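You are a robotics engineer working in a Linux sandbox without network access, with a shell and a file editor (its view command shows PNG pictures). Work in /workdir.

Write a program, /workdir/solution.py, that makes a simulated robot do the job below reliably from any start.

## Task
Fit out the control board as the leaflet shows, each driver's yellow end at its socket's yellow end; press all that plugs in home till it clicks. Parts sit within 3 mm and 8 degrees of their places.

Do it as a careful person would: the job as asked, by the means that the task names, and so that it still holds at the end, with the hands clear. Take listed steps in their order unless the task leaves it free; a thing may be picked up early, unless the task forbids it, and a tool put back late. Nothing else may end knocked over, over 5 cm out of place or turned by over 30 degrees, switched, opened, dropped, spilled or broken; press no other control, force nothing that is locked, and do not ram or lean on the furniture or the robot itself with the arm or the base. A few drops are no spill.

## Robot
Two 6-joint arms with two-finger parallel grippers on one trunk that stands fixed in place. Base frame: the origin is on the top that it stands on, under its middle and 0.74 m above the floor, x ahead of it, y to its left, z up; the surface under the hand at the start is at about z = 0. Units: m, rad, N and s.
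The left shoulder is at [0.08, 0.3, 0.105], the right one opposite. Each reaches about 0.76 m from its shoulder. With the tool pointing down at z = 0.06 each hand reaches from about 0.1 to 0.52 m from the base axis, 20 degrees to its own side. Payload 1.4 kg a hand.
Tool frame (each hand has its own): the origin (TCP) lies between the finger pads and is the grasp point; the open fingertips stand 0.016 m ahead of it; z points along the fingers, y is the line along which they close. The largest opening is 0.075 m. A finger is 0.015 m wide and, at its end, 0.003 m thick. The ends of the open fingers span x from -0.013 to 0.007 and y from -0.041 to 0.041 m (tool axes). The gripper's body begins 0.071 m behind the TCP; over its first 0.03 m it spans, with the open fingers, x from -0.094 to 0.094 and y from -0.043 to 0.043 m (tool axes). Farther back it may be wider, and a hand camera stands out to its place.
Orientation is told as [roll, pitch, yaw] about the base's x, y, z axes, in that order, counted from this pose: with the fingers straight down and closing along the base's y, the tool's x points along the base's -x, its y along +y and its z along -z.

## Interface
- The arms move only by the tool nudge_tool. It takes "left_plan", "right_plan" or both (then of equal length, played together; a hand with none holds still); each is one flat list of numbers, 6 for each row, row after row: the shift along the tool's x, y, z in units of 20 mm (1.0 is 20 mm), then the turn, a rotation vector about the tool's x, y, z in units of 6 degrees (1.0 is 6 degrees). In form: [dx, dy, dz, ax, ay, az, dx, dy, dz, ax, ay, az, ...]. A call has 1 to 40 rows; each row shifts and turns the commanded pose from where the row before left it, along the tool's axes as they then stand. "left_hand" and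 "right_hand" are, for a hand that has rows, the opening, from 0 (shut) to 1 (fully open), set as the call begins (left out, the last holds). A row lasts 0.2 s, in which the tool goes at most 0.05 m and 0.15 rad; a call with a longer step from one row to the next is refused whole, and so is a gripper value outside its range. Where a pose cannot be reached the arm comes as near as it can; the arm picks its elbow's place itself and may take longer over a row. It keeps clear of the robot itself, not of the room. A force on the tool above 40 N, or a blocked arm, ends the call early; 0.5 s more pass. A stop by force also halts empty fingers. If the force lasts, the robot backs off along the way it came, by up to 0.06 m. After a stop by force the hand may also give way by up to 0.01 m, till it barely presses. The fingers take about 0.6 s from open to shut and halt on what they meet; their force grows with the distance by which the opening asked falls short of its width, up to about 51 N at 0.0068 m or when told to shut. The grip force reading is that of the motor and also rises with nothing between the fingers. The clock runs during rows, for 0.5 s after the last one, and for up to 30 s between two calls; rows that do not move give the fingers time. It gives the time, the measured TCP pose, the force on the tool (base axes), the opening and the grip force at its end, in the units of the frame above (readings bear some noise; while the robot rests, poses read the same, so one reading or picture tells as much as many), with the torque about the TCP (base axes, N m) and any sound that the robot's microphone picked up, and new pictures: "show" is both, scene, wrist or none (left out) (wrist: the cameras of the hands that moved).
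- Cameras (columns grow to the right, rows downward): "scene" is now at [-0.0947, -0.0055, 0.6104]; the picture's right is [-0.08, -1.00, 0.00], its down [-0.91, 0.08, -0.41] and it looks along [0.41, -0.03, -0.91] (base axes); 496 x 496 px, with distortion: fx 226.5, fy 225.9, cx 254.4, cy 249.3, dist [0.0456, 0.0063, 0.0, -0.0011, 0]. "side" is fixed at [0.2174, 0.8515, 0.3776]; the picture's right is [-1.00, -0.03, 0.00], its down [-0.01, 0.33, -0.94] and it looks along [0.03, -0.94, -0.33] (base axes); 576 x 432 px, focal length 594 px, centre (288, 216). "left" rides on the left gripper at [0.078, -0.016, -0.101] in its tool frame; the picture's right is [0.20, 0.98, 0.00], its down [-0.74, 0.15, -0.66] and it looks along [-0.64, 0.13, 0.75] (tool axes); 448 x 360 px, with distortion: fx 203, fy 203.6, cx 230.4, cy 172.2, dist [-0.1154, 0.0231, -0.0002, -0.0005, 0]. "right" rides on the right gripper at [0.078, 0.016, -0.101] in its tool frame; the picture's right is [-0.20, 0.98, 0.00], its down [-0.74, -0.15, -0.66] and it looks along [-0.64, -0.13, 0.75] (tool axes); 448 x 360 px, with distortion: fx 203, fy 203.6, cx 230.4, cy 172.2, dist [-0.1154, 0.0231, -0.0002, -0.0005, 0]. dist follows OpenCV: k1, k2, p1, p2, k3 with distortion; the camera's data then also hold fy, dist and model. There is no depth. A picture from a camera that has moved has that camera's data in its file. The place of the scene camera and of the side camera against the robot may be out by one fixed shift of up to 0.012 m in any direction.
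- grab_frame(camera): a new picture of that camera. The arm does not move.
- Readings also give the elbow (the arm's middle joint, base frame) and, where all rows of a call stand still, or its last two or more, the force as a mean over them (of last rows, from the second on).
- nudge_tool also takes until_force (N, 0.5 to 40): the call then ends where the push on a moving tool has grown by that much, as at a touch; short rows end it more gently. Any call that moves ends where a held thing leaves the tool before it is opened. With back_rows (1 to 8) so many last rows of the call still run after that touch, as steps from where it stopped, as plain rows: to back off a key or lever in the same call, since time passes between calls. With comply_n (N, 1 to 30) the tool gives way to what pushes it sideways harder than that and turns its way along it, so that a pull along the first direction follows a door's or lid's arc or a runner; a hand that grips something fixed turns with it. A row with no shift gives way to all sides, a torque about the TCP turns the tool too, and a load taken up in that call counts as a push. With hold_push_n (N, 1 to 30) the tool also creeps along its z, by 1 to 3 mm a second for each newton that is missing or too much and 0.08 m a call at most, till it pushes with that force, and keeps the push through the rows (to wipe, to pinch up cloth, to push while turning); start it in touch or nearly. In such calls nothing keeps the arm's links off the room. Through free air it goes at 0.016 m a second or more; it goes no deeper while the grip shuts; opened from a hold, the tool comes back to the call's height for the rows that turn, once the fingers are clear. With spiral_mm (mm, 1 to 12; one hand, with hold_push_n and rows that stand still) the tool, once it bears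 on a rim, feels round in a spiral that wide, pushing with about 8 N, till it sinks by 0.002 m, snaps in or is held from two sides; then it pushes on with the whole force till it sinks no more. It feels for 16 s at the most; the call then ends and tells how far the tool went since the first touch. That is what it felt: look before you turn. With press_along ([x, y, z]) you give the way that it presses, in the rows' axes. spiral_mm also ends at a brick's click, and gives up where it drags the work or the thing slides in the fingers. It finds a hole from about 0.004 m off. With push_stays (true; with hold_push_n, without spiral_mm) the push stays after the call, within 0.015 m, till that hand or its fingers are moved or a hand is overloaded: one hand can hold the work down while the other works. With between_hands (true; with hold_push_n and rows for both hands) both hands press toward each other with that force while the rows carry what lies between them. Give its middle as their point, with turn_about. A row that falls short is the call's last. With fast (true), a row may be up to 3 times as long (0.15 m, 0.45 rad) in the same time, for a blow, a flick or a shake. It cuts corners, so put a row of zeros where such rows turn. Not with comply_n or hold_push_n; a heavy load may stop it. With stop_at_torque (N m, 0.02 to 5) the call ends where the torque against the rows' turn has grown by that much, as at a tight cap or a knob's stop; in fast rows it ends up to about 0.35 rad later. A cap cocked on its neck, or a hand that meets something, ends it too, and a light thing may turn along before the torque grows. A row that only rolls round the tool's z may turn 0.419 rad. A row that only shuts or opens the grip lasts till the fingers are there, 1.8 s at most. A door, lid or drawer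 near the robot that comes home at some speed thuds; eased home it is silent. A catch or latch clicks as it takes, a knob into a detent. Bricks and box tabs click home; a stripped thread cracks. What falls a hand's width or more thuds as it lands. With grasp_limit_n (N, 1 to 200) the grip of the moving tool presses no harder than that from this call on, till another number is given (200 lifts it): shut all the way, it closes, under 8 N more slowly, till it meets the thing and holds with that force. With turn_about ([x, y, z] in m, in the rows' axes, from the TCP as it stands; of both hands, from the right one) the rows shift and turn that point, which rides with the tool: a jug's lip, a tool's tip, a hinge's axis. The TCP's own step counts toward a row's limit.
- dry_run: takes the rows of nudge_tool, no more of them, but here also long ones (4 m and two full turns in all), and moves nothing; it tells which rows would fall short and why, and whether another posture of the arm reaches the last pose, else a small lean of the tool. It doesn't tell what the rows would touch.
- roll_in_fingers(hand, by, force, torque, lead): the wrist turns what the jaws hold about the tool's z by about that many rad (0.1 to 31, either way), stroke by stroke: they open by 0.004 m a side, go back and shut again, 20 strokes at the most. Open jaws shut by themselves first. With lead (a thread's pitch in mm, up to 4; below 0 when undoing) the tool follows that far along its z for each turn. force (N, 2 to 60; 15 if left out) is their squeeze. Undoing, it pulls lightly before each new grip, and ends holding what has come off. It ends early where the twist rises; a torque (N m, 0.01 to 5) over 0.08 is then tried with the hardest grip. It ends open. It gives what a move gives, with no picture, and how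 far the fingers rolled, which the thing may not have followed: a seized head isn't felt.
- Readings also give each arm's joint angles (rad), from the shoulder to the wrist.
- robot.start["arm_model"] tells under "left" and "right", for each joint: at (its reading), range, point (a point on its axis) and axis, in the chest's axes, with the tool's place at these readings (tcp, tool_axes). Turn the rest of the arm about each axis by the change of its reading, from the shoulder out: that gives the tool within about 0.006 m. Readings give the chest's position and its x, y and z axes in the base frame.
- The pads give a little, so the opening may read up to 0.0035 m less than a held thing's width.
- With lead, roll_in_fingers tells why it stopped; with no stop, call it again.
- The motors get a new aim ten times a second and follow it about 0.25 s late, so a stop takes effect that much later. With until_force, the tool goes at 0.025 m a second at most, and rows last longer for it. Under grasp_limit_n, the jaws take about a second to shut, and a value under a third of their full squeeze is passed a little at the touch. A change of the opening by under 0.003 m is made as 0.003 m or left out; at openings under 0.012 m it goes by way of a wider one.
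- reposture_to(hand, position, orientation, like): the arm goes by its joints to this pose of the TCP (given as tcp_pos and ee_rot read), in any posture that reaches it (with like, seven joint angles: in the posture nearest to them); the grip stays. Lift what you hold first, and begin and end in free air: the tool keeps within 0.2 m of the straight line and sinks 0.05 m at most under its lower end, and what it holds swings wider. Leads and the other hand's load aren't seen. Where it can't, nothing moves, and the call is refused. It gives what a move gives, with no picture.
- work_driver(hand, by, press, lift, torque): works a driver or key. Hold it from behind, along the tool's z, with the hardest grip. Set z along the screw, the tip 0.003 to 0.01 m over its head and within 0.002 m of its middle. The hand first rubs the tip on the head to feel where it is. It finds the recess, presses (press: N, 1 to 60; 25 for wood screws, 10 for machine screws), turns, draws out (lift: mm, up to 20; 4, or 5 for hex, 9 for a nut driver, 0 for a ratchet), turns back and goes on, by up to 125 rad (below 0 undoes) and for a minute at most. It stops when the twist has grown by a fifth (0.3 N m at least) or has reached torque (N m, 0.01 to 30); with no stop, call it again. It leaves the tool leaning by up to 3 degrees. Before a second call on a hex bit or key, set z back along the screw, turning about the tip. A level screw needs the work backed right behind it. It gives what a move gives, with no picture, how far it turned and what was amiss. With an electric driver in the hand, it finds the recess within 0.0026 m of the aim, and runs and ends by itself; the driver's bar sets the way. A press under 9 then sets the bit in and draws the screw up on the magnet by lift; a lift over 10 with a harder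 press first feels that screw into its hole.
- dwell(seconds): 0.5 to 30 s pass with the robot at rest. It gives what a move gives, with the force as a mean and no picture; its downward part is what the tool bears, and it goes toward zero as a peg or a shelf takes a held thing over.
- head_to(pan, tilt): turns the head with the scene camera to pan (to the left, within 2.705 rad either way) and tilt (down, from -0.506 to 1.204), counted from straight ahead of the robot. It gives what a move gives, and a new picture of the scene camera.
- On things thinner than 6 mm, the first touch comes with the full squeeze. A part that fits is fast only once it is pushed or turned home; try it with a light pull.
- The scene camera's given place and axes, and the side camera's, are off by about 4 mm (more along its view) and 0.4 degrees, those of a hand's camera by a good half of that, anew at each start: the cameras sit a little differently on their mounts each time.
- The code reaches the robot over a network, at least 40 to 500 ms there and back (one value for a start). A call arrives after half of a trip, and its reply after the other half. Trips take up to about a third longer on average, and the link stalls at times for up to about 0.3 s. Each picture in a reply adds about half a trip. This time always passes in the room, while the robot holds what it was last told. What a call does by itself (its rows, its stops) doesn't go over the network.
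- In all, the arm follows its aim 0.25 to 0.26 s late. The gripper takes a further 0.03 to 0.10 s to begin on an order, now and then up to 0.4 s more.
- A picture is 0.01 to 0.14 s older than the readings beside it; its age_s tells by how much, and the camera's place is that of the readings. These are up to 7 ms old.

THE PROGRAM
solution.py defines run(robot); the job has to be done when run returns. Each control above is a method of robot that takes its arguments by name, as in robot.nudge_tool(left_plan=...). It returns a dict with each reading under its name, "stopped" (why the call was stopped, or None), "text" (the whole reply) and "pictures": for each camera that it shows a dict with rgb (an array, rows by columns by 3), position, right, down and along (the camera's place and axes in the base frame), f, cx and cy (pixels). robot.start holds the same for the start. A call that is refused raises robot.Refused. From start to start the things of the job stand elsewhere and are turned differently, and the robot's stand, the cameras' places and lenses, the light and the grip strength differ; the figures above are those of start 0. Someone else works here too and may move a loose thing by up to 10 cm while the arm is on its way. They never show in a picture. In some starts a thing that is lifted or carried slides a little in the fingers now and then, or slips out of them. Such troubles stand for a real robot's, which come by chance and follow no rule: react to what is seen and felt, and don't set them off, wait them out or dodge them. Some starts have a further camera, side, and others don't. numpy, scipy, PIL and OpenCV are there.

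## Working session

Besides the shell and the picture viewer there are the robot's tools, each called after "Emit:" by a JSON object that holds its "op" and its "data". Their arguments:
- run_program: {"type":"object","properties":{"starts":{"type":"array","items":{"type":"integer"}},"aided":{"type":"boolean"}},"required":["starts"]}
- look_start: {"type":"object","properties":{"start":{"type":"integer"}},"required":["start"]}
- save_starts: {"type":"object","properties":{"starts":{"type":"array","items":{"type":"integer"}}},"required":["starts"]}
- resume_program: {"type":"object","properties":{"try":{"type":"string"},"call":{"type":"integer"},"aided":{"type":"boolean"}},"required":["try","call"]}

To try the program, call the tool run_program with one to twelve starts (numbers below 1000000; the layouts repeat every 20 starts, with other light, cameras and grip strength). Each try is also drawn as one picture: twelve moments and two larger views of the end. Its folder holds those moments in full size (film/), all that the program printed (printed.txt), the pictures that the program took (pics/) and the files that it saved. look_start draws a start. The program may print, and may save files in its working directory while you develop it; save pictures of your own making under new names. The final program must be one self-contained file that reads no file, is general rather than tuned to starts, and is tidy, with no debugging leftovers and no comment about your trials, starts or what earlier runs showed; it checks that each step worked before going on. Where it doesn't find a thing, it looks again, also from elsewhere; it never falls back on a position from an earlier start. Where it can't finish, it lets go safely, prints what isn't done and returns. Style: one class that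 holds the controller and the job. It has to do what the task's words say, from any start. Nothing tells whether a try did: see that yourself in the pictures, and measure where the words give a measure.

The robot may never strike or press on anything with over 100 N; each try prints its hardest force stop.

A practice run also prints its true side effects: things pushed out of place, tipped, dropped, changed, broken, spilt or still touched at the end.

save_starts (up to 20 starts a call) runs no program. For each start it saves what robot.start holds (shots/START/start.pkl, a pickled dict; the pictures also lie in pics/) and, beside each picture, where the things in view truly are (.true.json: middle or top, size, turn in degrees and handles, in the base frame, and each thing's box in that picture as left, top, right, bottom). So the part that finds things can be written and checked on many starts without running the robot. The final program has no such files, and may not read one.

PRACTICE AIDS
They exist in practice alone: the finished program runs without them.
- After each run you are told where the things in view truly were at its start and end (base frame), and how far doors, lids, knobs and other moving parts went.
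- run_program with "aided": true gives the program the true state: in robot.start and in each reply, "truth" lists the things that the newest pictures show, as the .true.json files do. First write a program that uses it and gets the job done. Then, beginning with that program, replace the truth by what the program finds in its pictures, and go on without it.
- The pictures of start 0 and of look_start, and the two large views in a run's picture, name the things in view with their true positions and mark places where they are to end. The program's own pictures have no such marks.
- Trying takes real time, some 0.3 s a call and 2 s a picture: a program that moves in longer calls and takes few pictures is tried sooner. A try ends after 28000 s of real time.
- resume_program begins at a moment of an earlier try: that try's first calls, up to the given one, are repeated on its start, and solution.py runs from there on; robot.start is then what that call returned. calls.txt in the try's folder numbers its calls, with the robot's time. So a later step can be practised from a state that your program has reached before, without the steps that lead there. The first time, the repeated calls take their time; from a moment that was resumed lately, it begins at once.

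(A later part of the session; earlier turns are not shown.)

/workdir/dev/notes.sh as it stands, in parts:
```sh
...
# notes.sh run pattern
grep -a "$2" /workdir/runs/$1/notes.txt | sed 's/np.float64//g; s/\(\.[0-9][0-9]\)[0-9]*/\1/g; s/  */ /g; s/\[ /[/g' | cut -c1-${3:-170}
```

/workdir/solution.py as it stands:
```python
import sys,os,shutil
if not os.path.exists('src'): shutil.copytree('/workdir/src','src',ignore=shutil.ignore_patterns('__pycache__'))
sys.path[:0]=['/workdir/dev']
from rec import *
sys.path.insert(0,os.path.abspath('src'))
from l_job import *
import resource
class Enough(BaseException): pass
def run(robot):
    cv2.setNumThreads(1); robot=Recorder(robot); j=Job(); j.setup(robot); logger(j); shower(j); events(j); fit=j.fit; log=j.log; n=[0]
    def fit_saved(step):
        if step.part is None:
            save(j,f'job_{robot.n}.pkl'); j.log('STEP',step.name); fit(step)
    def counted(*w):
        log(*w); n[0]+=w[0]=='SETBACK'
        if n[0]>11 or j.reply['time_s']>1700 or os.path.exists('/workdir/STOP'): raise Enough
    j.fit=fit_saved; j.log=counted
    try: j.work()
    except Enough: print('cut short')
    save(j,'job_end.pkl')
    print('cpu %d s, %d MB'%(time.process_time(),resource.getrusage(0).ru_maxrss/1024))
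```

```bash
cd /workdir; cat src/i_grasps.py src/j_handle.py
```

```text
from h_parts import *

SLACK, LEAST_OPENING = 0.006, 0.013


def grasps_of(shape):
    """Ways to hold a part: the tool's pose in its frame, the width, the middle and the area of the contact."""
    low, high = shape.corners.min(1), shape.corners.max(1)
    cell, rows = max(MM, shape.radius / 50), []
    for axis in (1, 2) if shape.kind == 'bridge' else (0, 1):
        y = np.eye(3)[axis]
        steps = [np.arange(a + cell / 2, b, cell) if k != axis else [0] for k, (a, b) in enumerate(zip(low.min(0), high.max(0)))]
        points = np.stack(np.meshgrid(*steps), -1).reshape(-1, 3)
        inside = (((points[:, None] > low) & (points[:, None] < high)) | (y > 0)).all(-1)
        faces = np.array([np.where(inside, reach, -1).max(1) for reach in (high[:, axis], -low[:, axis])])
        body = inside[:, low[:, 2] >= 0].any(1)
        for z in spin(y, np.arange(24) * np.pi / 12) @ np.roll(y, 1):
            for R in (np.c_[np.cross(way, z), way, z] for way in (y, -y)):
                P = points @ R
                (x0, _, z0), x1 = P[body].min(0), P[body, 0].max()
                if shape.kind == 'bridge':
                    z0 = P[body & (abs(points[:, 0]) < 0.02), 2].min()
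                across, depth = np.meshgrid(np.linspace(-1, 1, 5) * min((x1 - x0) / 4, 0.02), [3.5, 4.5, 6, 8, 10.5, 14, 19])
                origins = np.c_[across.ravel() + (x0 + x1) / 2, np.zeros(depth.size), z0 + depth.ravel() * MM] - TIP
                x, back = P[:, 0] - origins[:, :1], TIP[2] - (P[:, 2] - origins[:, 2:])
                under = (back > 0) & (x < 0.0068) & (x > -0.0034 - 0.89 * back)
                reach = np.where(under, faces[:, None], -1).max(-1)
                touch = (under & body & (abs(back - 0.0125) < 0.0105) & (x > -0.014)) & (faces[:, None] > reach[..., None] - 0.0012)
                area = touch.sum(-1).min(0) * (cell / MM) ** 2
                for k in np.flatnonzero((area > 14) & (reach.sum(0) < 0.06)):
                    offset = y * (reach[0, k] - reach[1, k]) / 2
                    rows.append((pose(R, R @ origins[k] + offset), reach[:, k].sum(), points[touch[:, k].all(0) | touch[0, k]].mean(0) + offset, area[k]))
    G, width, contact, area = map(np.array, zip(*rows))
    firm = 25 / area + 10 * abs(contact[:, 0]) * (shape.kind == 'bridge')
    return Record(G=G, width=width, give=0.0045 + 0 * width, contact=contact, firm=firm, cost=firm)


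def some(grasps, which, extra=0):
    """A choice of grasps, with more cost."""
    return Record(**{key: values[which] + (extra if key == 'cost' else 0) for key, values in vars(grasps).items()})


def cheapest(grasps):
    return grasps.cost.min(initial=np.inf)


def backed(M, distance):
    return M @ pose(p=-distance * Z_AXIS)


def wide_of(width):
    return np.maximum(width + SLACK, LEAST_OPENING)


def pinch_cost(room, enough):
    """The cost of passing something with little room."""
    return np.maximum(1 - room / enough, 0) ** 2


class Job(Job):
    # ------------------------------------------------------------ choosing how to hold a part

    def grasps(self, shape):
        if shape.grasps is None:
            shape.grasps = grasps_of(shape)
        return shape.grasps

    def rough_grasps(self, part, count=3000):
        """Ways to pinch a lying part across its middle, whichever faces or edges the fingers meet."""
        X, middle = self.where(part), self.middle(part)
        R = spin(Z_AXIS, self.rng.uniform(-np.pi, np.pi, count)) @ spin(Y_AXIS, self.rng.uniform(-1, 1, count)) @ DOWN
        points = carry(X, part.shape.verts) - middle
        across, depth = R[:, :, 1] @ points.T, self.rng.uniform(0.2, 0.9, count) * points[:, 2].min()
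        tips = middle + R[:, :, 1] * (across.max(1) + across.min(1))[:, None] / 2 + depth[:, None] * Z_AXIS
        width = np.ptp(across, axis=1)
        cost = 30 * width + 50 * depth
        rough = Record(G=inv(X) @ pose(R, tips - R @ TIP), width=width, give=width, contact=0 * tips, firm=cost + 3, cost=cost)
        return some(rough, width < 0.06)

    def beam(self, grasps, count):
        """Cheap grasps of many sorts."""
        return some(grasps, np.argsort(grasps.cost + 0.6 * self.rng.random(len(grasps.cost)))[:count])

    def distrust(self, hand, grasps):
        """The cost of grasps that are like those with which a hand has lately failed."""
        cost = np.zeros(len(grasps.G))
        for G in [G for failed, G in self.shunned if failed == hand]:
            apart = norm(carry(grasps.G, TIP) - carry(G, TIP)) / 0.006, norm(norm(grasps.G[:, :3, :3] - G[:3, :3])) / 0.6
            cost += 0.4 + 2 * np.exp(-apart[0] ** 2 - apart[1] ** 2)
        return cost

    def workable(self, hand, grasps, X, lift, lean, walls, spare=0.0008):
        """The grasps that a hand can reach and leave at a part's pose and carry off by a lift; with their cost there."""
        M = X @ grasps.G
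        q, reach = self.joints(hand, np.array([M, backed(M, 0.035), shifted(M, lift)]))
        tilt, reach = np.arccos(np.clip(-M[:, 2, 2], -1, 1)), reach.min(0)
        keep = (reach > 0.06) & (tilt < lean)
        cost = tilt ** 2 + pinch_cost(reach, 0.25) + self.distrust(hand, grasps)
        grasps, q, M = some(grasps, keep, cost[keep]), q[0, keep], M[keep]
        grasps.q = q
        if not keep.any():
            return grasps
        opening = wide_of(grasps.width)[:, None, None]
        room = self.room(hand, q, walls, opening, False, 0.006)
        aside = self.room(hand, self.joints(hand, shifted(M, 0.004 * Z_AXIS))[0], walls, opening, False, 0.006)
        keep = room > -0.0015
        return some(grasps, keep, (0.7 * pinch_cost(aside, 0.004) + (0.4 + 200 * spare) * pinch_cost(room, spare))[keep])

    def lift_of(self, part):
        """The move that takes a part off the table or out of a socket."""
        return 0.025 * self.where(part)[:3, 2] if part.holder == 'board' else 0.04 * Z_AXIS

    def picks(self, hand, part, grasps=None):
        return self.workable(hand, grasps or self.grasps(part.shape), self.where(part), self.lift_of(part), 1.0, self.walls(None, [part]))

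    def fittings(self, hand, part, step, grasps):
        """The grasps with which a hand can plug a part in, each with the seat, in the board's frame, that it leads to."""
        found, walls = [], self.walls(None, [part])
        for twin in step.shape.twins:
            X = self.board.X @ step.seat @ twin
            fits = self.workable(hand, grasps, X, (step.shape.plug + 0.02) * unit(X[:3, 2] + Z_AXIS), 0.75, walls, 0.006)
            aim = strain(hand, fits.q, X[:3, 3], -18 * X[:3, 2])
            fits.cost += 0.6 * fits.cost + 60 * norm(fits.contact[:, :2]) + 1.5 * norm(aim) + 3 * (joint_room(fits.q + aim) < 0.03)
            if step.shape.kind == 'stick' and len(fits.q):
                fits.cost += 0.5 * (fits.G[:, 2, 0] > 0)  # The hand would shade it from its camera.
                fits.cost += min(self.holding(OTHER[hand], step.seat, fits.q[fits.cost.argmin()]).cost, 7)
            fits.seat = np.broadcast_to(step.seat @ twin, fits.G.shape)
            found.append(vars(fits))
        return Record(**{key: np.concatenate([fits[key] for fits in found]) for key in found[0]})

    def pass_costs(self, giver, given, taken):
        """For each pair of grasps: the cost of passing the part from the one to the other."""
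        rel = inv(given.G)[:, None] @ taken.G
        cost, balls = np.full(rel.shape[:2], np.inf), self.close_balls[OTHER[giver]]
        planes, corners = walls_of(hand_shape(giver, 0, SLACK), np.eye(4))
        pairs = np.argwhere(rel[..., 2, 2] < 0.35)
        for a, b in (chunk.T for chunk in np.array_split(pairs, len(pairs) // 200 + 1) if len(chunk)):
            points = carry(rel[a, b], balls.points + balls.sides * (taken.width[b, None, None] + SLACK / 2))
            body = clearance((planes[12:], corners[12:]), points[:, balls.radii > 0], 0.004, 0.01)
            points[..., 1] = abs(points[..., 1]) - given.width[a, None] / 2
            room = np.minimum(body, clearance((planes[6:12], corners[6:12]), points, balls.radii, 0.006))
            cost[a, b] = np.where(room > 0.0005, 1 + 2.5 * pinch_cost(room, 0.005), np.inf)
        return cost

    def best_plan(self, part, step):
        """The cheapest chain of (hand, grasp) that takes a part from where it is to its seat, and its cost."""
        every, plans = self.grasps(part.shape), []
        ends = {hand: self.beam(self.fittings(hand, part, step, every), 120) for hand in HANDS}
        starts = {part.holder: self.as_held(part)} if part.holder else {hand: self.picks(hand, part) for hand in HANDS}
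        for passes in range(3):
            for hand, first in starts.items():
                if 1.5 * passes + cheapest(first) >= min([np.inf] + [plan.cost for plan in plans]):
                    continue
                hands = [(hand, OTHER[hand])[k % 2] for k in range(passes + 1)]
                between = self.beam(some(every, slice(None), self.distrust(OTHER[hand], every)), 200)
                layers = [self.beam(first, 120), between][:passes] + [ends[hands[-1]]] if passes else [
                    self.fittings(hand, part, step, first)]
                if not len(layers[-1].cost):
                    continue
                total, back = layers[0].cost, []
                for giver, given, taken in zip(hands, layers, layers[1:]):
                    sums = total[:, None] + self.pass_costs(giver, given, taken) + taken.cost
                    total, back = sums.min(0), [sums.argmin(0)] + back
                chosen = [total.argmin()]
                for links in back:
                    chosen.insert(0, links[chosen[0]])
                plans.append(Record(cost=total.min(), hands=hands, grasps=[some(*pair) for pair in zip(layers, chosen)]))
        return min(plans, key=lambda plan: plan.cost, default=Record(cost=np.inf))

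    def as_held(self, part):
        return Record(G=inv(part.X)[None], width=part.grasp.width[None], contact=part.grasp.contact[None],
                      cost=np.array([part.grasp.firm]))
from i_grasps import *

IN_FINGERS = scatter([0.0012, 0.0004, 0.0012], [0.025, 0.07, 0.025])
SLIPS = {None: scatter([0.004, 0.004, 0.0003], [0.03, 0.03, 0.15]), 'board': scatter([0.0015, 0.0015, 0.004], [0.1, 0.1, 0.06]),
         **dict.fromkeys(HANDS, scatter([0.003, 0.0003, 0.003], [0.02, 0.2, 0.02]))}
SOFTS = [(1.2, 4), (0.5, 3), (0, 4)]
PLAIN = ('stick', 'relay')


def support(fit, miss, cov):
    """The log likelihood of a fit, if the belief that it misses has this covariance."""
    pull, firm = fit.pull + fit.info @ miss, np.eye(6) + cov @ fit.info
    return (pull @ np.linalg.solve(firm, cov @ pull) - np.linalg.slogdet(firm)[1]) / 2


class Job(Job):
    # ------------------------------------------------------------ taking and passing a part

    def fit_part(self, part, view, belief, wide):
        """The best fit of a part within the belief, or within the wide one if that is clearly better."""
        shape, others = part.shape, self.others(view, part)
        grounds = [*BEDS, PAINT['pcb']] if shape.kind == 'bridge' else grounds_round(view, belief.pivot, 1.5 * shape.radius)
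        X, _, area = merit(view, shape, belief.X, others, grounds, 12)
        if area < (450 if shape.kind in PLAIN else 80):
            return None
        if shape.kind in PLAIN:
            fits = [trace(view, shape, others, prior, self.rng) for prior in (belief, wide, wide)]
        else:
            fits = [align(view, shape, belief.X, others, belief, SOFTS[1:])]
            fits += [align(view, shape, start, others, wide, SOFTS) for start in (belief.X, X)]
        for fit in filter(None, fits):
            colour, fit.near = merit(view, shape, fit.X, others, grounds)[1] / area, fit is fits[0]
            if shape.kind in PLAIN:
                fit.value = fit.score + (0.05 + 8 / fit.length) * fit.near
                fit.there = fit.score + 2 * colour > 2.8 or part.holder in HANDS
            else:
                fit.value = colour + fit.edges / area + 0.12 * fit.near
                fit.there = max(colour + 0.5 * fit.edges / area, fit.edges / area + 0.3 * (part.holder in HANDS)) > 0.2 - 0.5 * fit.near
            fit.words = 'area', int(area), 'colour', colour, 'values', np.array([f.value for f in fits if f and hasattr(f, 'value')])
        return max(filter(None, fits), key=lambda fit: (fit.there, fit.value), default=None)

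    def sight_part(self, part, view):
        """Measures a part in a picture; tells whether it is there, or None if the picture cannot show it."""
        belief, size = self.belief(part, view), part.shape.radius / MM
        own, slip = belief.J[:, part.cells], SLIPS[part.holder]
        wide = Record(X=belief.X, pivot=belief.pivot, cov=belief.cov + own @ slip @ own.T)
        fit = self.fit_part(part, view, belief, wide)
        if fit is None:
            return None
        # A part's outline tells little of its distance and of how it leans toward the camera.
        doubt = scatter([1e-4, 1e-4, norm(belief.pivot) / size], np.array([0.8, 0.8, 0.15]) / size, facing(belief.pivot))
        fit.pull, fit.info = (np.linalg.solve(np.eye(6) + fit.info @ doubt, term) for term in (fit.pull, fit.info))
        miss = gap(fit.X, belief.X, belief.pivot)
        odds = support(fit, miss, wide.cov) - support(fit, miss, belief.cov)
        self.log('part', part.name, part.holder, view.name, 'near' if fit.near else 'wide', fit.there, *fit.words, 'miss', miss * 1e3, 'odds', odds)
        if fit.there:
            self.loosen(part, slip * (not fit.near and odds > (-1 if part.shape.kind in PLAIN else 4)))
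            self.fuse(part, view, fit, belief.pivot)
        return bool(fit.there)

    def look(self, hand, part):
        """Measures the boards and a part in a picture from a hand; tells what was seen of the control board and the part."""
        view = self.snap(hand)
        board = self.sight_board(view)
        for tray in self.trays.values():
            self.sight_large(tray, view)
        seen = Record(board=board, part=self.sight_part(part, view))
        self.shown(view, part)
        return seen

    def approach(self, hand, M, away):
        """Goes to a pose that lies off M by a move, or by as much of it as the arm can reach."""
        q, reach = self.joints(hand, shifted(M, np.linspace(0, 1, 8)[:, None] * away))
        if reach[0] < 0:
            raise Setback(f'the {hand} hand cannot reach there')
        self.travel(hand, q[np.cumprod(reach[1:] > 0.03).sum()])

    def fingers(self, hand, opening):
        self.nudge(hand, STILL, opening)

    def withdraw(self, hand, width, distance):
        """Opens the fingers and draws them back; the robot may halt once as the thing leaves them."""
        self.fingers(hand, wide_of(width))
        M = backed(self.tool(hand), distance)
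        if self.slide(hand, M):
            self.slide(hand, M)

    def take(self, hand, part, grasp):
        """Brings open fingers round a part, looking at it on the way, and shuts them."""
        self.trying = hand, grasp.G
        depth = min(TIP[2] - carry(inv(grasp.G), part.shape.verts)[:, 2].min(), 0.025)
        self.fingers(hand, wide_of(grasp.width))
        M = backed(self.where(part) @ grasp.G, depth + 0.004)
        self.approach(hand, M, -0.026 * M[:3, 2])
        for back in (depth + 0.004, depth + 0.004, 0):
            if self.look(hand, part).part is False and part.holder not in HANDS:
                self.forget(part)
                raise Setback(f'the {part.name} is not where it was')
            miss = self.settle(hand, backed(self.where(part) @ grasp.G, back))
        if miss > 0.003:
            raise Setback(f'the {hand} hand is held off the {part.name}')
        self.fingers(hand, 0)
        self.log('shut', hand, self.opening[hand] * 1e3, grasp.width * 1e3, self.reply[hand + '_gripper_force'])
        if not -grasp.give < self.opening[hand] - grasp.width < 0.002 or self.opening[hand] < 0.0004:
            self.fingers(hand, wide_of(grasp.width))
            self.back_off(hand)
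            if part.holder not in HANDS:
                self.forget(part)
            raise Setback(f'the {hand} hand has missed the {part.name}')
        self.attach(hand, part, grasp)

    def attach(self, hand, part, grasp):
        """Takes in that the fingers have shut on a part and have centred it."""
        off = gap(inv(self.tool(hand)) @ self.where(part), inv(grasp.G), np.zeros(3))
        self.place(part, twist(off * [1, 0, 1, 0, 1, 0], np.zeros(3)) @ inv(grasp.G), IN_FINGERS, hand)
        part.grasp = grasp

    def pick(self, hand, part, grasp):
        self.rest(OTHER[hand])
        lift = self.lift_of(part)
        self.take(hand, part, grasp)
        self.settle(hand, shifted(self.tool(hand), lift), tries=1)
        self.look(hand, part)

    def meeting(self, part, grasp, count=20000):
        """A posture for the hand that holds a part, in which the other can take it."""
        giver, taker = part.holder, OTHER[part.holder]
        turns = facing(self.rng.normal(size=(count, 3))) @ spin(Z_AXIS, self.rng.uniform(-np.pi, np.pi, count))
        M = pose(turns, self.rng.uniform((0.2, -0.12, 0.12), (0.38, 0.12, 0.27), (count, 3)))
        N = M @ part.X @ grasp.G
        keep = (joints_for(giver, M)[1] > 0.1) & (joints_for(taker, N)[1] > 0.1)
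        (a, reach_a), (b, reach_b) = (self.joints(hand, np.array([T[keep], backed(T[keep], 0.055)])) for hand, T in ((giver, M), (taker, N)))
        cost = 3 * pinch_cost(np.minimum(reach_a, reach_b).min(0), 0.35) + 0.2 * norm((a[0] - self.q[giver]) * JOINT_WEIGHTS) + 3 * M[keep, 2, 3]
        walls = self.walls(None)
        for k in np.argsort(cost)[:60]:
            if min(self.room(giver, a[:, k], walls).min(), self.room(taker, b[:, k], walls).min()) < 0.025:
                continue
            arms = [self.arm_shapes(hand, Record(q={hand: q[0, k]}, opening=self.opening))[:-1] for hand, q in ((giver, a), (taker, b))]
            if all(self.room(hand, q[:, k], joined([walls_of(*link) for link in arm])).min() > 0.025
                   for hand, q, arm in zip((taker, giver), (b, a), arms)):
                return a[0, k]
        raise Setback('the hands find no place to meet')

    def pass_on(self, part, grasp):
        giver, taker, width = part.holder, OTHER[part.holder], part.grasp.width
        self.trying = taker, grasp.G
        self.rest(taker)
        self.travel(giver, self.meeting(part, grasp))
        self.look(giver, part)
        self.take(taker, part, grasp)
        self.withdraw(giver, width, 0.045)
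        for hand in (taker, giver):
            self.look(hand, part)
        self.rest(giver)

    def set_down(self, part, count=4000):
        """Lays a held part on a free spot of the table or of a parts board."""
        hand, shape = part.holder, part.shape
        R = facing(0.4 * self.rng.normal(size=(count, 3)) - Z_AXIS) @ spin(Z_AXIS, self.rng.uniform(-np.pi, np.pi, count))
        X = pose(R @ part.X[:3, :3])
        spots = np.c_[self.rng.uniform((0.17, -0.4), (0.45, 0.4), (count, 2)), self.rng.choice([0, 0.009], count)]
        points, own = carry(X, shape.verts), carry(X @ inv(part.X), hand_shape(hand, wide_of(part.grasp.width)).verts)
        drop = np.maximum(points[..., 2].min(1) - own[..., 2].min(1), 0) + 0.002
        X = shifted(X, spots - np.c_[points.mean(1)[:, :2], points[..., 2].min(1) - drop])
        M = X @ inv(part.X)
        q, reach = self.joints(hand, np.array([M, backed(M, 0.035), shifted(M, 0.04 * Z_AXIS)]))
        cost = pinch_cost(reach.min(0), 0.3) + 3 * norm(spots - (0.3, 0, 0)) + 200 * drop - 3 * (X[:, 2, :3] @ shape.ups.T).max(1)
        walls, floors = self.walls(None), self.floors()
        free = (reach.min(0) > 0.06) & (clearance(walls, spots[:, None] + 0.004 * Z_AXIS) > 0.003)
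        for k in [k for k in np.argsort(cost) if free[k]][:600]:
            patch = np.c_[carry(X[k], shape.skin)[:, :2], np.full(len(shape.skin), spots[k, 2])]
            around = (patch + 0.012 * np.array([X_AXIS, -X_AXIS, Y_AXIS, -Y_AXIS])[:, None]).reshape(-1, 3)
            if (clearance(walls, around + 0.004 * Z_AXIS) > 0 > clearance(floors, patch[:, None] - 0.002 * Z_AXIS).max()
                    and self.room(hand, q[:, k], walls, wide_of(part.grasp.width), False).min() > 0.001):
                self.rest(OTHER[hand])
                self.travel(hand, q[2, k])
                self.settle(hand, M[k], 0.001)
                self.let_go(part, None)
                self.forget(part)
                self.shunned.clear()
                return
        raise Setback(f'there is no free spot for the {part.name}')

    def shift(self, part):
        """Moves a part that cannot be gripped properly where it lies to a free spot."""
        rough = self.rough_grasps(part)
        for hand, grasps in sorted(((hand, self.picks(hand, part, rough)) for hand in HANDS), key=lambda pair: cheapest(pair[1])):
            if len(grasps.cost):
                self.pick(hand, part, some(grasps, grasps.cost.argmin()))
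                return self.set_down(part)
        self.forget(part)
        raise Setback(f'no hand can take the {part.name}')

    def let_go(self, part, holder):
        """Opens the fingers round a part that the table or the control board bears, and draws them back."""
        hand = part.holder
        self.release(part, holder)
        self.withdraw(hand, part.grasp.width, 0.035)

    def release(self, part, holder):
        self.place(part, (inv(self.board.X) if holder else np.eye(4)) @ self.where(part), scatter(0.001, 0.04), holder)

    def shown(self, view, part):
        pass
```

```bash
cd /workdir; cat src/g_survey.py src/h_parts.py
```

```text
from f_motion import *

GROUNDS = [PAINT[name] for name in ('wood', 'grain', 'ply', 'paper')]
PLAN_X, PLAN_Y = np.meshgrid(*map(np.arange, PLAN_LOW, PLAN_HIGH, [PLAN_CELL] * 2))


class Job(Job):
    # ------------------------------------------------------------ looking round

    def snap(self, name):
        """A new picture from a camera at rest."""
        if name == 'scene':
            return self.view_of(name, self.robot.grab_frame(camera=name)['pictures'][name])
        return self.view_of(name, self.nudge(name, show='wrist')['pictures'][name])

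    def plan(self, views, height, paints, grounds=GROUNDS):
        return plan_of([(view, self.camera(view)) for view in views], height, paints, grounds)

    def find_board(self, view):
        """Searches a whole picture for the control board; tells whether it was found."""
        paints, before = ['pcb', 'black', 'yellow', 'case'], (self.board.X, self.cov.copy())
        plan = self.plan([self.masked(view, things=[self.leaflet])], 0.046, paints)
        for _, X in plan_search(plan, self.board.shape, paints, np.arange(60) * np.pi / 30)[:4]:
            self.place(self.board, X, ON_TABLE)
            if self.sight_large(self.board, view):
                return True
        self.board.X, self.cov = before
        return False

    def sight_board(self, view):
        """Measures the control board in a picture; if it has been moved, it is searched for and the step is given up."""
        seen = self.sight_large(self.board, view)
        if seen is False:
            before, scene = carry(self.board.X, self.board.shape.marks), view if view.name == 'scene' else self.snap('scene')
            if not self.sight_large(self.board, scene) and (self.find_board(scene) or self.find_board(view)):
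                if norm(carry(self.board.X, self.board.shape.marks) - before).max() > 0.004:
                    raise Setback('the control board has been moved')
        return seen

    def find_leaflet(self, view):
        plan = np.clip(3 * self.plan([self.masked(view, self.leaflet)], 0, ['paper'], GROUNDS[:3]), -1, 1)
        plan[PLAN_X < self.board.X[0, 3] + 0.06] = 0
        found = plan_search(np.concatenate([plan, -plan], -1), LEAFLET_FOOT, ['paper', 'wood'], np.radians(np.arange(-20, 21, 2)))
        self.place(self.leaflet, shifted(found[0][1], -0.008 * X_AXIS), 0)

    def from_above(self, hand, spot):
        """A picture of a spot on the table from well above."""
        self.viewpoint(hand, np.array([*spot, 0.035]), 0.22, 0.32, lambda side, far: 4 * (1 - side[:, 2]) + 3 * far)
        return self.snap(hand)

    def overview(self, hand):
        """Pictures that cover a hand's side of the table; the arm is calibrated on the control board meanwhile."""
        views = [self.from_above(hand, self.board.X[:2, 3])]
        self.sight_board(views[0])
        for x, out in ((0.2, 0.17), (0.42, 0.2), (0.42, 0.38), (0.22, 0.38)):
            views.append(self.from_above(hand, self.rng.normal((x, self.board.X[1, 3] + SIDE[hand] * out), 0.01)))
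            self.sight_large(self.board, views[-1])
        return [self.masked(view, things=[self.board, self.leaflet]) for view in views]

    def find_tray(self, hand, views):
        """Finds a parts board by its pink holders."""
        tray = self.trays[hand]
        plan = self.plan(views, 0.018, ['pink', 'ply'], [PAINT[name] for name in ('wood', 'grain', 'paper', 'orange', 'scarlet')])
        plan[..., 0] = 4 * np.maximum(plan[..., 0] - np.maximum(plan[..., 1], 0), -0.2)
        plan[..., 1] = 0.3 * np.clip(plan[..., 1], -0.3, 0.3)
        plan[SIDE[hand] * (PLAN_Y - self.board.X[1, 3]) < 0] = 0
        found = plan_search(plan, tray.shape, ['pink', 'ply'], np.radians(np.arange(-120, -59, 2)))
        if tray.X is not None and norm(carry(found[0][1], tray.shape.marks) - carry(tray.X, tray.shape.marks)).max() > 0.025:
            self.forget_loose()
        self.place(tray, found[0][1], ON_TABLE)

    def forget_loose(self):
        for part in self.parts:
            if part.holder is None:
                part.X = None

    def fence_in(self, tall, spots=()):
        """Keeps the arms over the table, above a height while it is unknown what stands there, and off some spots."""
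        y = self.board.X[1, 3] / MM
        walls = [block((-300, 900), (y - 900, y - 640), (0, 900)), block((-300, 900), (y + 640, y + 900), (0, 900))]
        walls += [block(span(spot[0] / MM, 28), span(spot[1] / MM, 28), (0, 45)) for spot in spots]
        self.fences = [(solid(walls + [block((130, 800), (-900, 900), (-10, tall / MM))]), np.eye(4))]

    def first_look(self):
        """Sets the cameras' colours and finds the control board and the leaflet; tells whether it could."""
        for name in ('scene', *HANDS):
            self.balance(name, self.robot.start['pictures'][name])
        scene = self.view_of('scene', self.robot.start['pictures']['scene'])
        for pan, tilt in ((0, 1.0), (0.3, 1.1), (-0.3, 1.1), (0, 1.15)):
            if self.find_board(scene):
                self.find_leaflet(scene)
                return True
            scene = self.view_of('scene', self.robot.head_to(pan=pan, tilt=tilt)['pictures']['scene'])
        return False

    def survey(self):
        """Pictures of the whole table, in which the parts boards are found."""
        self.fence_in(0.065)
        for hand in HANDS:
            self.rest(hand)
        sweep = [self.masked(self.snap('scene'), things=[self.board, self.leaflet])]
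        for hand in HANDS:
            views = self.overview(hand)
            mean = dict(self.reply['pictures'][hand], rgb=np.mean([view.rgb for view in views], 0) / self.gains[hand])
            self.sight_fingers(self.view_of(hand, mean))
            self.find_tray(hand, views + sweep[:1])
            for view in views:
                self.sight_large(self.trays[hand], view)
            sweep += views
            self.rest(hand)
        self.fence_in(0)
        return sweep
from g_survey import *

SIGNS = dict(blue=1, red=1, scarlet=1, green=1, orange=1, purple=1, yellow=1, black=0.5, ivory=0.25)
QUARTER_TURNS = turn_of((spin(Z_AXIS, np.arange(4)[:, None] * np.pi / 2) @ facing(np.r_[np.eye(3), -np.eye(3)])).reshape(-1, 3, 3))
BEDS = [PAINT[name] for name in ('wood', 'grain', 'ply', 'pink')]
BOARD_BEDS = BEDS + [PAINT[name] for name in ('pcb', 'terminal', 'black', 'case', 'yellow', 'cream', 'steel')]


def lying(shape, X):
    """How like a pose is to one in which the shape usually lies, from 0 to 1."""
    return max(0, (shape.ups @ X[2, :3]).max()) ** 20


def alike(a, b):
    return a.shape is b.shape and any(norm(turn_of((inv(a.X) @ b.X @ twin)[:3, :3])) < 0.5 for twin in a.shape.twins)


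def distinct(ideas):
    """The best idea of each sort, the best first."""
    ideas = sorted(ideas, key=lambda idea: -idea.value)
    return [idea for k, idea in enumerate(ideas) if not any(alike(idea, better) for better in ideas[:k])]


class Job(Job):
    # ------------------------------------------------------------ finding the parts

    def aboard(self, spot):
        """Whether a spot lies over the control board."""
        return bool((abs(carry(inv(self.board.X), spot)[:2]) < (0.125, 0.085)).all())

    def known(self, aboard):
        """The things whose place is known, but for those on which parts are looked for."""
        return [t for t in self.things if t.X is not None and t not in [*self.trays.values()] + [self.board] * aboard]

    def marked(self, view, aboard):
        """The view with the signs of unknown parts on the table, or on the control board."""
        signs = np.clip(evidence(view.rgb, list(SIGNS), BOARD_BEDS if aboard else BEDS) - 0.5, 0, 1)
        view.signs = (signs * np.array([*SIGNS.values()], F32)).max(-1) * self.masked(view, things=self.known(aboard)).open
        return view

    def shot(self, view, spot, thing=None, radius=0.028):
        into = inv(self.camera(view))
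        return Record(view=view, into=into, others=self.others(view, thing), grain=carry(into, spot)[2] / view.lens.f / MM,
                      grounds=[*grounds_round(view, carry(into, spot), radius), PAINT['pink']])

    def centred(self, views, spot):
        """The middle of what all pictures show near a spot."""
        steps = np.arange(-0.03, 0.031, 0.003)
        grid = np.stack(np.meshgrid(spot[0] + steps, spot[1] + steps, steps + 0.031 + 0.04 * self.aboard(spot)), -1).reshape(21, -1, 3)
        mass = 1
        for view in views:
            px = pixels(view.lens, carry(inv(self.camera(view)), grid)).astype(F32)
            mass = mass * (0.02 + cv2.remap(blur(np.minimum(view.signs, 0.7), 1), px, None, cv2.INTER_LINEAR))
        for _ in range(6):
            weight = mass * np.exp(-(norm(grid - spot) / 0.02) ** 2)
            spot = np.tensordot(weight, grid) / weight.sum()
        return spot

    def worth(self, shots, shape, poses, reach=0):
        """The evidence for a shape in mm2 a picture, and the poses shifted to where it is best."""
        total, moved = 0, []
        for shot, X in zip(shots, poses):
            Y, value, _ = merit(shot.view, shape, shot.into @ X, shot.others, shot.grounds, reach)
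            total += value * shot.grain ** 2
            moved.append(inv(shot.into) @ Y)
        return total / len(shots), moved

    def placed(self, shots, shape, X):
        """An idea of what lies where: a turned shape, shifted onto the pictures."""
        value, poses = self.worth(shots, shape, [X] * len(shots), 5)
        middles = carry(np.array(poses), shape.middle)
        rays = unit(middles - [inv(shot.into)[:3, 3] for shot in shots])
        across = 1.02 * np.eye(3) - rays[:, :, None] * rays[:, None]
        middle = np.linalg.solve(across.sum(0), np.einsum('nij,nj->i', across, middles))
        return Record(value=value * len(shots) + 150 * lying(shape, X), shape=shape, X=shifted(poses[0], middle - middles[0]))

    def refined(self, shots, idea, softs=(1.2,) * 4 + (0.5,) * 3 + (0,) * 4, flat=False):
        """An idea fitted closely, and rated by its colours, its edges and how flat it lies."""
        shape, X, edges = idea.shape, idea.X, 0
        if flat:
            up = X[:3, :3] @ shape.ups[np.argmax(shape.ups @ X[2, :3])]
            X = twist(np.r_[0, 0, 0, np.cross(up, Z_AXIS)], carry(X, shape.middle)) @ X
        X, poses, cov = align_all(shots, shape, X, softs, 0.002 if flat else 0.4)
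        for shot, Y in zip(shots, poses):
            middle = carry(shot.into @ Y, shape.middle)
            fit = compare(shot.view, shape, shot.into @ Y, shot.others, middle, 0)
            edges += fit.edges * shot.grain if fit else 0
        colour = self.worth(shots, shape, poses)[0]
        return Record(value=colour * len(shots) + 0.4 * edges + 150 * lying(shape, X), shape=shape, X=X, colour=colour, edges=edges)

    def recognise(self, views, spot, shapes):
        """What lies at the spot, and by how much that idea beats any other."""
        spot = self.centred(views, spot)
        shots = [self.shot(view, spot) for view in views]
        ideas = [self.placed(shots, shape, inv(shot.into) @ X) for shape in shapes for shot in shots[-2:]
                 for X in guesses(shot.view, shape, carry(shot.into, spot), shot.grounds, shot.into[:3, 2], 3)]
        ideas = distinct([self.refined(shots, idea) for idea in distinct(ideas)[:5]])
        best = ideas[0]
        turned = [self.placed(shots, shape, best.X @ twist(np.r_[0, 0, 0, turn], shape.core))
                  for shape in shapes if shape.kind == best.shape.kind for turn in QUARTER_TURNS]
        ideas = distinct(ideas + [self.refined(shots, idea) for idea in distinct(turned)[:7] if not alike(idea, best)])
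        ideas = distinct(ideas + [self.refined(shots, ideas[0], [0.5] * 3 + [0] * 7, flat) for flat in (False, True)])
        ideas[0].lead = ideas[0].value - max([0] + [idea.value for idea in ideas[1:]])
        ideas[0].ideas = ideas
        return ideas[0]

    def floors(self, *more):
        return joined([walls_of(TABLE, np.eye(4))] + [walls_of(t.shape, t.X) for t in (*self.trays.values(), *more)])

    def lay(self, part, X):
        """Takes a part to lie at a pose, at the height at which it rests on what is under it."""
        shape, lifts = part.shape, np.arange(-0.003, 0.007, 0.00025)
        if shape.kind == 'stick' and X[2, 1] < 0:
            X = X @ HALF_TURN
        middle, points = carry(X, shape.middle), carry(X, shape.skin[(shape.skin[:, 2] >= 0) | (X[2, 2] < 0.9)])
        points = middle + (points - middle) * (1 if shape.kind == 'bridge' else [0.7, 0.7, 1])
        clear = clearance(self.floors(self.board), points + lifts[:, None, None] * Z_AXIS) > -0.0001
        rests = clear[-1] and not clear[0]
        self.place(part, shifted(X, rests * lifts[clear.argmax()] * Z_AXIS),
                   scatter([0.002, 0.002, 0.0007 if rests else 0.002], np.array([0.04, 0.04, 0.06]) * min(1, 0.04 / shape.radius)))

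    def forget(self, part):
        """Gives up the estimate of a part; the search for it will begin where it was."""
        self.hints.append(self.middle(part))
        part.X = part.holder = None

    def find_bridge(self, bridge, views):
        """Finds the bridge, however it lies, in pictures from above."""
        shape, paints = bridge.shape, ['grey', 'black']
        plan = self.plan(views, 0.033, paints, BEDS) * self.area()[..., None]
        found = [plan_search(plan, shape, paints, np.arange(45) * np.pi / 22.5, spin(X_AXIS, roll))[0][1]
                 for roll in np.arange(5) * np.pi / 4]
        spot = np.median(carry(np.array(found), shape.middle), 0)
        shots = [Record(view=view, into=inv(self.camera(view)), others=self.others(view, bridge), grounds=BEDS, grain=1)
                 for view in views]
        shots = sorted(shots, key=lambda shot: -self.worth([shot], shape, found[:1], 10)[0])[:3]
        ideas = [self.refined(shots, self.placed(shots, shape, shifted(X, 0.004 * Z_AXIS)), [3] * 5 + [1.5] * 5 + [0.5] * 5)
                 for X in found]
        best = max(ideas, key=lambda idea: idea.value)
        self.log('bridge', [int(i.value) for i in ideas], best.X[:3, 3], best.X[2, :3])
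        if best.value > 1000:
            self.lay(bridge, best.X)

    def area(self):
        """The cells of the plan where parts may lie."""
        return (PLAN_X > 0.125) & (PLAN_X < 0.6) & (abs(PLAN_Y - self.board.X[1, 3]) < 0.56)

    def blobs(self, views, aboard):
        """Spots on the table, or on the control board, where the pictures show something unknown; the clearest first."""
        maps, strength, height = [self.marked(view, aboard).signs for view in views], 0, 0
        for level in (0.047, 0.057, 0.07) if aboard else (0.005, 0.015, 0.025, 0.04):
            total, weight = 0, 0.5
            for view, signs in zip(views, maps):
                px, shown = plan_pixels(view, self.camera(view), level)
                total, weight = total + cv2.remap(signs, px, None, cv2.INTER_LINEAR) * shown, weight + shown
            mean = blur((total / weight).astype(F32), 1.3) * self.area()
            height, strength = np.where(mean > strength, level, height), np.maximum(mean, strength)
        peaks = np.flatnonzero((strength == cv2.dilate(strength, np.ones((9, 9), np.uint8))) & (strength > 0.05))
        peaks = peaks[np.argsort(-strength.flat[peaks])]
        spots = np.c_[PLAN_X.flat[peaks], PLAN_Y.flat[peaks], height.flat[peaks]]
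        return [spot for spot in spots if self.aboard(spot) == aboard and self.vacant(spot)]

    def vacant(self, spot):
        """Whether a spot lies clear of all that is known."""
        known = joined([walls_of(t.shape, self.where(t)) for t in self.known(self.aboard(spot))])
        return clearance(known, spot + np.outer([0, 0.008], Z_AXIS)) > 0.008

    def identify(self, spot):
        """Looks at a spot from several sides till it is clear which of the missing parts lies there, and how."""
        hand, aboard, views, sides, idea = HANDS[int(spot[1] < 0)], self.aboard(spot), [], [], None
        missing = {id(part.shape): part for part in self.parts if part.X is None and part.shape.kind != 'bridge'}

        def cost(side, far):
            if not sides:
                return 1.5 * (1 - side[:, 2]) + 8 * far
            total = 3 * np.maximum((side @ np.array(sides).T).max(1) - 0.55, 0) + 4 * np.maximum(0.5 - side[:, 2], 0) + 8 * far
            return total - (abs(side @ idea.X[:3, 0]) if idea else 0)

        self.rest(OTHER[hand])
        for _ in range(4):
            sides.append(self.viewpoint(hand, spot, 0.11, 0.19, cost))
            views.append(self.snap(hand))
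            for thing in (self.board, self.trays[hand]):
                self.sight_large(thing, views[-1])
            view = self.marked(views[-1], aboard)
            seen = carry(inv(self.camera(view)), spot)
            near = crop(view.signs, window_of(view.lens, seen[None], 0.022 * view.lens.f / seen[2]))
            if near.sum() * (seen[2] / view.lens.f / MM) ** 2 < 25:
                return
            if len(views) > 1:
                idea = self.recognise(views, spot, [part.shape for part in missing.values()])
                self.log('idea', spot * 1e3, len(views), idea.shape.kind, idea.shape.colour, int(idea.value), int(idea.lead), idea.X[2, :3])
                if idea.value < 90 * len(views):
                    return
                spot = carry(idea.X, idea.shape.middle)
                if idea.lead > 120 and idea.value > 200 * len(views):
                    break
        if idea.value > 120 * len(views):
            self.lay(missing[id(idea.shape)], idea.X)

    def examine(self, spots):
        """Identifies what lies at these spots, as long as parts are missing."""
        while spots and any(part.X is None for part in self.parts[:-1]):
            spot = spots.pop(0)
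            self.fence_in(0, [other for other in spots[:12] if norm(other - spot) > 0.03])
            with suppress(Setback):
                self.identify(spot)
            spots = [other for other in spots if self.vacant(other)]
        self.fence_in(0)

    def find_parts(self, shape):
        """Looks for the parts whose place is not known, till one more of this shape is found."""
        def missing():
            return sum(part.X is None and part.shape is shape for part in self.parts)

        before, hints, self.hints = missing(), self.hints, []
        self.examine([spot for spot in hints if spot[2] < 0.04 + 0.05 * self.aboard(spot)])
        if missing() < before:
            return
        views, bridge = self.survey(), self.parts[-1]
        if bridge.X is None:
            self.find_bridge(bridge, views)
        self.examine(self.blobs(views, False)[:24])
        if missing() >= before:
            self.examine(self.blobs(views, True)[:4])
        if missing() >= before:
            self.forget_loose()
            raise Setback(f'the {shape.colour} {shape.kind} is not found')
```

```bash
cd /workdir; grep -h PLAN runs/021_*/notes.txt | awk '{print $4,$5,$6,$7,$8,$9,$10,$11,$12}' | sed 's/np.float64//g' | sort -k1,1 -s | cut -c1-100 | awk '{printf "%s | ", $0; if (NR%2==0) print ""}' | head -70; cat dev/tfake.py; cat dev/t34.py | head -30
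```

```text
10 A fuse 4.22 ['right', 'left'] [1.27 0.91]  | 10 A fuse 4.75 ['right', 'left'] [0.96 1.36]  | 
10 A fuse 4.75 ['right', 'left'] [0.96 1.36]  | 10 A fuse 1.36 ['left'] [1.36]    | 
10 A fuse 3.42 ['right', 'left'] [1.08 0.91]  | 10 A fuse 3.24 ['right', 'left'] [0.93 0.69]  | 
10 A fuse 0.68 ['left'] [0.68]    | 10 A fuse 4.17 ['right', 'left'] [0.84 1.88]  | 
10 A fuse 4.24 ['right', 'left'] [0.76 1.39]  | 10 A fuse 1.41 ['left'] [1.41]    | 
10 A fuse 6.54 ['left', 'right', 'left'] [1.3 0.18 | 10 A fuse 3.37 ['right', 'left'] [1.07 0.86]  | 
10 A fuse 3.4 ['right', 'left'] [0.93 0.86]  | 10 A fuse 0.86 ['left'] [0.86]    | 
15 A fuse 4.97 ['right', 'left'] [0.86 1.34]  | 15 A fuse 5.0 ['right', 'left'] [0.76 1.34]  | 
15 A fuse 5.04 ['right', 'left'] [0.76 1.34]  | 15 A fuse 5.05 ['right', 'left'] [0.76 1.34]  | 
15 A fuse 1.35 ['left'] [1.35]    | 15 A fuse 3.27 ['right', 'left'] [0.93 0.9 ] | 
15 A fuse 3.2 ['right', 'left'] [0.93 0.68]  | 15 A fuse 0.71 ['left'] [0.71]    | 
15 A fuse 5.08 ['right', 'left'] [1.21 1.39]  | 15 A fuse 4.85 ['right', 'left'] [0.96 1.88]  | 
15 A fuse 4.88 ['right', 'left'] [0.96 1.88]  | 15 A fuse 1.9 ['left'] [1.9]    | 
15 A fuse 4.25 ['right', 'left'] [1.3 0.87]  | 15 A fuse 3.9 ['right', 'left'] [0.89 0.87]  | 
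15 A fuse 0.88 ['left'] [0.88]    | 30 A fuse 4.93 ['right', 'left'] [0.83 1.33]  | 
30 A fuse 4.87 ['right', 'left'] [0.76 1.33]  | 30 A fuse 1.3 ['left'] [1.3]    | 
30 A fuse 3.33 ['right', 'left'] [1. 0.9]  | 30 A fuse 3.3 ['right', 'left'] [0.93 0.9 ] | 
30 A fuse 0.92 ['left'] [0.92]    | 30 A fuse 3.5 ['right', 'left'] [1.04 1.02]  | 
30 A fuse 3.5 ['right', 'left'] [0.93 1.02]  | 30 A fuse 1.05 ['left'] [1.05]    | 
30 A fuse 3.35 ['left', 'right'] [1. 0.92]  | 30 A fuse 3.29 ['left', 'right'] [0.93 0.92]  | 
30 A fuse 0.92 ['right'] [0.92]    | X driver 2.25 ['left', 'right'] [0.26 0.81]   | 
X driver 2.18 ['left', 'right'] [0.21 0.81]   | X driver 0.83 ['right'] [0.83]     | 
X driver 3.32 ['left', 'right'] [0.32 1.18]   | X driver 3.25 ['left', 'right'] [0.21 1.18]   | 
X driver 3.24 ['left', 'right'] [0.21 1.17]   | X driver 1.18 ['right'] [1.18]     | 
X driver 2.22 ['left', 'right'] [0.27 0.82]   | X driver 2.12 ['left', 'right'] [0.22 0.71]   | 
X driver 0.74 ['right'] [0.74]     | X driver 4.34 ['left', 'right', 'left'] [0.45 0.29 1.19] | 
X driver 4.41 ['left', 'right', 'left'] [0.45 0.29 1.19] | X driver 2.48 ['right', 'left'] [0.29 1.19]   | 
X driver 1.22 ['left'] [1.22]     | X driver 2.66 ['left', 'right'] [0.32 1.17]   | 
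X driver 2.7 ['left', 'right'] [0.32 1.17]   | X driver 1.17 ['right'] [1.17]     | 
X driver 2.34 ['left', 'right'] [0.46 0.66]   | X driver 2.27 ['left', 'right'] [0.41 0.66]   | 
X driver 0.66 ['right'] [0.66]     | X driver 0.66 ['right'] [0.66]     | 
X driver 1.08 ['right'] [1.08]     | X driver 1.08 ['right'] [1.08]     | 
X driver 1.27 ['right'] [1.27]     | X driver 1.32 ['right'] [1.32]     | 
X driver 1.28 ['right'] [1.28]     | X driver 1.31 ['right'] [1.31]     | 
Y driver 2.23 ['left', 'right'] [0.3 0.81]   | Y driver 2.12 ['left', 'right'] [0.22 0.7 ]  | 
Y driver 0.72 ['right'] [0.72]     | Y driver 2.53 ['left', 'right'] [0.66 0.84]   | 
Y driver 2.52 ['left', 'right'] [0.66 0.84]   | Y driver 2.64 ['left', 'right'] [0.53 1.08]   | 
Y driver 1.07 ['right'] [1.07]     | Y driver 2.73 ['left', 'right'] [0.59 0.83]   | 
Y driver 2.49 ['left', 'right'] [0.37 0.83]   | Y driver 0.86 ['right'] [0.86]     | 
Y driver 4.66 ['left', 'right', 'left'] [0.46 0.19 0.86] | Y driver 4.4 ['left', 'right', 'left'] [0.45 0.2 0.75] | 
Y driver 5.35 ['left', 'right', 'left'] [0.45 0.17 0.75] | Y driver 2.77 ['right', 'left'] [0.17 1. ]  | 
Y driver 1.03 ['left'] [1.03]     | Y driver 2.77 ['left', 'right'] [0.46 1.17]   | 
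Y driver 2.79 ['left', 'right'] [0.41 1.17]   | Y driver 1.16 ['right'] [1.16]     | 
Y driver 1.32 ['right'] [1.32]     | Y driver 1.34 ['right'] [1.34]     | 
Y driver 1.36 ['right'] [1.36]     | Y driver 1.36 ['right'] [1.36]     | 
Z1 driver 2.32 ['left', 'right'] [0.34 0.81]   | Z1 driver 2.35 ['left', 'right'] [0.29 0.81]   | 
Z1 driver 0.83 ['right'] [0.83]     | Z1 driver 2.73 ['left', 'right'] [0.6 0.82]   | 
Z1 driver 2.72 ['left', 'right'] [0.59 0.82]   | Z1 driver 2.78 ['left', 'right'] [0.37 1.05]   | 
Z1 driver 1.1 ['right'] [1.1]     | Z1 driver 2.5 ['left', 'right'] [0.35 1.04]   | 
Z1 driver 2.43 ['left', 'right'] [0.31 0.88]   | Z1 driver 0.82 ['right'] [0.82]     | 
Z1 driver 4.37 ['left', 'right', 'left'] [0.57 0.29 1.28] | Z1 driver 4.89 ['left', 'right', 'left'] [0.57 0.22 0.86] | 
Z1 driver 2.32 ['right', 'left'] [0.22 0.86]   | Z1 driver 0.86 ['left'] [0.86]     | 
Z1 driver 2.77 ['left', 'right'] [0.46 1.17]   | Z1 driver 2.82 ['left', 'right'] [0.41 1.36]   | 
Z1 driver 1.35 ['right'] [1.35]     | Z2 driver 2.82 ['left', 'right'] [0.84 0.8 ]  | 
Z2 driver 2.88 ['left', 'right'] [0.83 0.86]   | Z2 driver 0.84 ['right'] [0.84]     | 
Z2 driver 2.72 ['left', 'right'] [0.6 0.82]   | Z2 driver 2.71 ['left', 'right'] [0.59 0.82]   | 
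Z2 driver 2.72 ['left', 'right'] [0.59 0.82]   | Z2 driver 2.69 ['left', 'right'] [0.56 0.82]   | 
Z2 driver 2.72 ['left', 'right'] [0.59 0.82]   | Z2 driver 2.71 ['left', 'right'] [0.59 0.82]   | 
Z2 driver 2.72 ['left', 'right'] [0.6 0.82]   | Z2 driver 2.7 ['left', 'right'] [0.58 0.82]   | 
Z2 driver 2.73 ['left', 'right'] [0.6 0.82]   | Z2 driver 3.63 ['left', 'right'] [0.95 1.63]   | 
Z2 driver 3.51 ['left', 'right'] [0.71 1.75]   | Z2 driver 2.32 ['right'] [2.32]     | 
Z2 driver 2.32 ['right'] [2.32]     | Z2 driver 2.32 ['right'] [2.32]     | 
Z2 driver 2.32 ['right'] [2.32]     | Z2 driver 2.32 ['right'] [2.32]     | 
Z2 driver 2.32 ['right'] [2.32]     | Z2 driver 2.32 ['right'] [2.32]     | 
Z2 driver 2.32 ['right'] [2.32]     | Z2 driver 2.21 ['right', 'left'] [0.27 0.82]   | 
Z2 driver 2.16 ['right', 'left'] [0.23 0.71]   | Z2 driver 0.74 ['left'] [0.74]     | 
Z2 driver 4.94 ['left', 'right', 'left'] [0.82 0.23 0.93] | Z2 driver 5.34 ['left', 'right', 'left'] [0.48 0.23 0.76] | 
Z2 driver 4.66 ['left', 'right', 'left'] [0.48 0.27 0.76] | Z2 driver 2.5 ['right', 'left'] [0.27 1.19]   | 
Z2 driver 1.24 ['left'] [1.24]     | Z2 driver 2.93 ['left', 'right'] [0.35 1.17]   | 
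Z2 driver 3.0 ['left', 'right'] [0.29 1.17]   | Z2 driver 1.2 ['right'] [1.2]     | 
import sys,os; sys.path[:0]=['/workdir/dev','/workdir']
from fake import *
import solution
os.makedirs('/tmp/fk',exist_ok=True); os.chdir('/tmp/fk')
for n in sys.argv[1:]:
    r=Fake(int(n)); r.start['truth']=truth(int(n)); solution.run(r); print(n,'sim',r.t,r.calls,r.pics)
from fake import *
for s in range(20):
    T=truth(s); b=[t for t in T if t['name']=='control board'][0]
    X=pose(spin(Z_AXIS,np.radians(b['yaw'])),[*b['centre'][:2],.003]); port=carry(X,np.array([.09,-.085,.018])); d=X[:3,1]
    o=''
    for t in T:
        if t['name'][:4] in('memo','fan '): o+=' | %s %s yaw %d tilt %d'%(t['name'][:4],np.round(t['centre'],3),t['yaw'],t['tilt'])
    print(s,'board',np.round(b['centre'][:2],3),int(b['yaw']),'port',np.round(port[:2],3),'push',np.round(d[:2],2),o)
```

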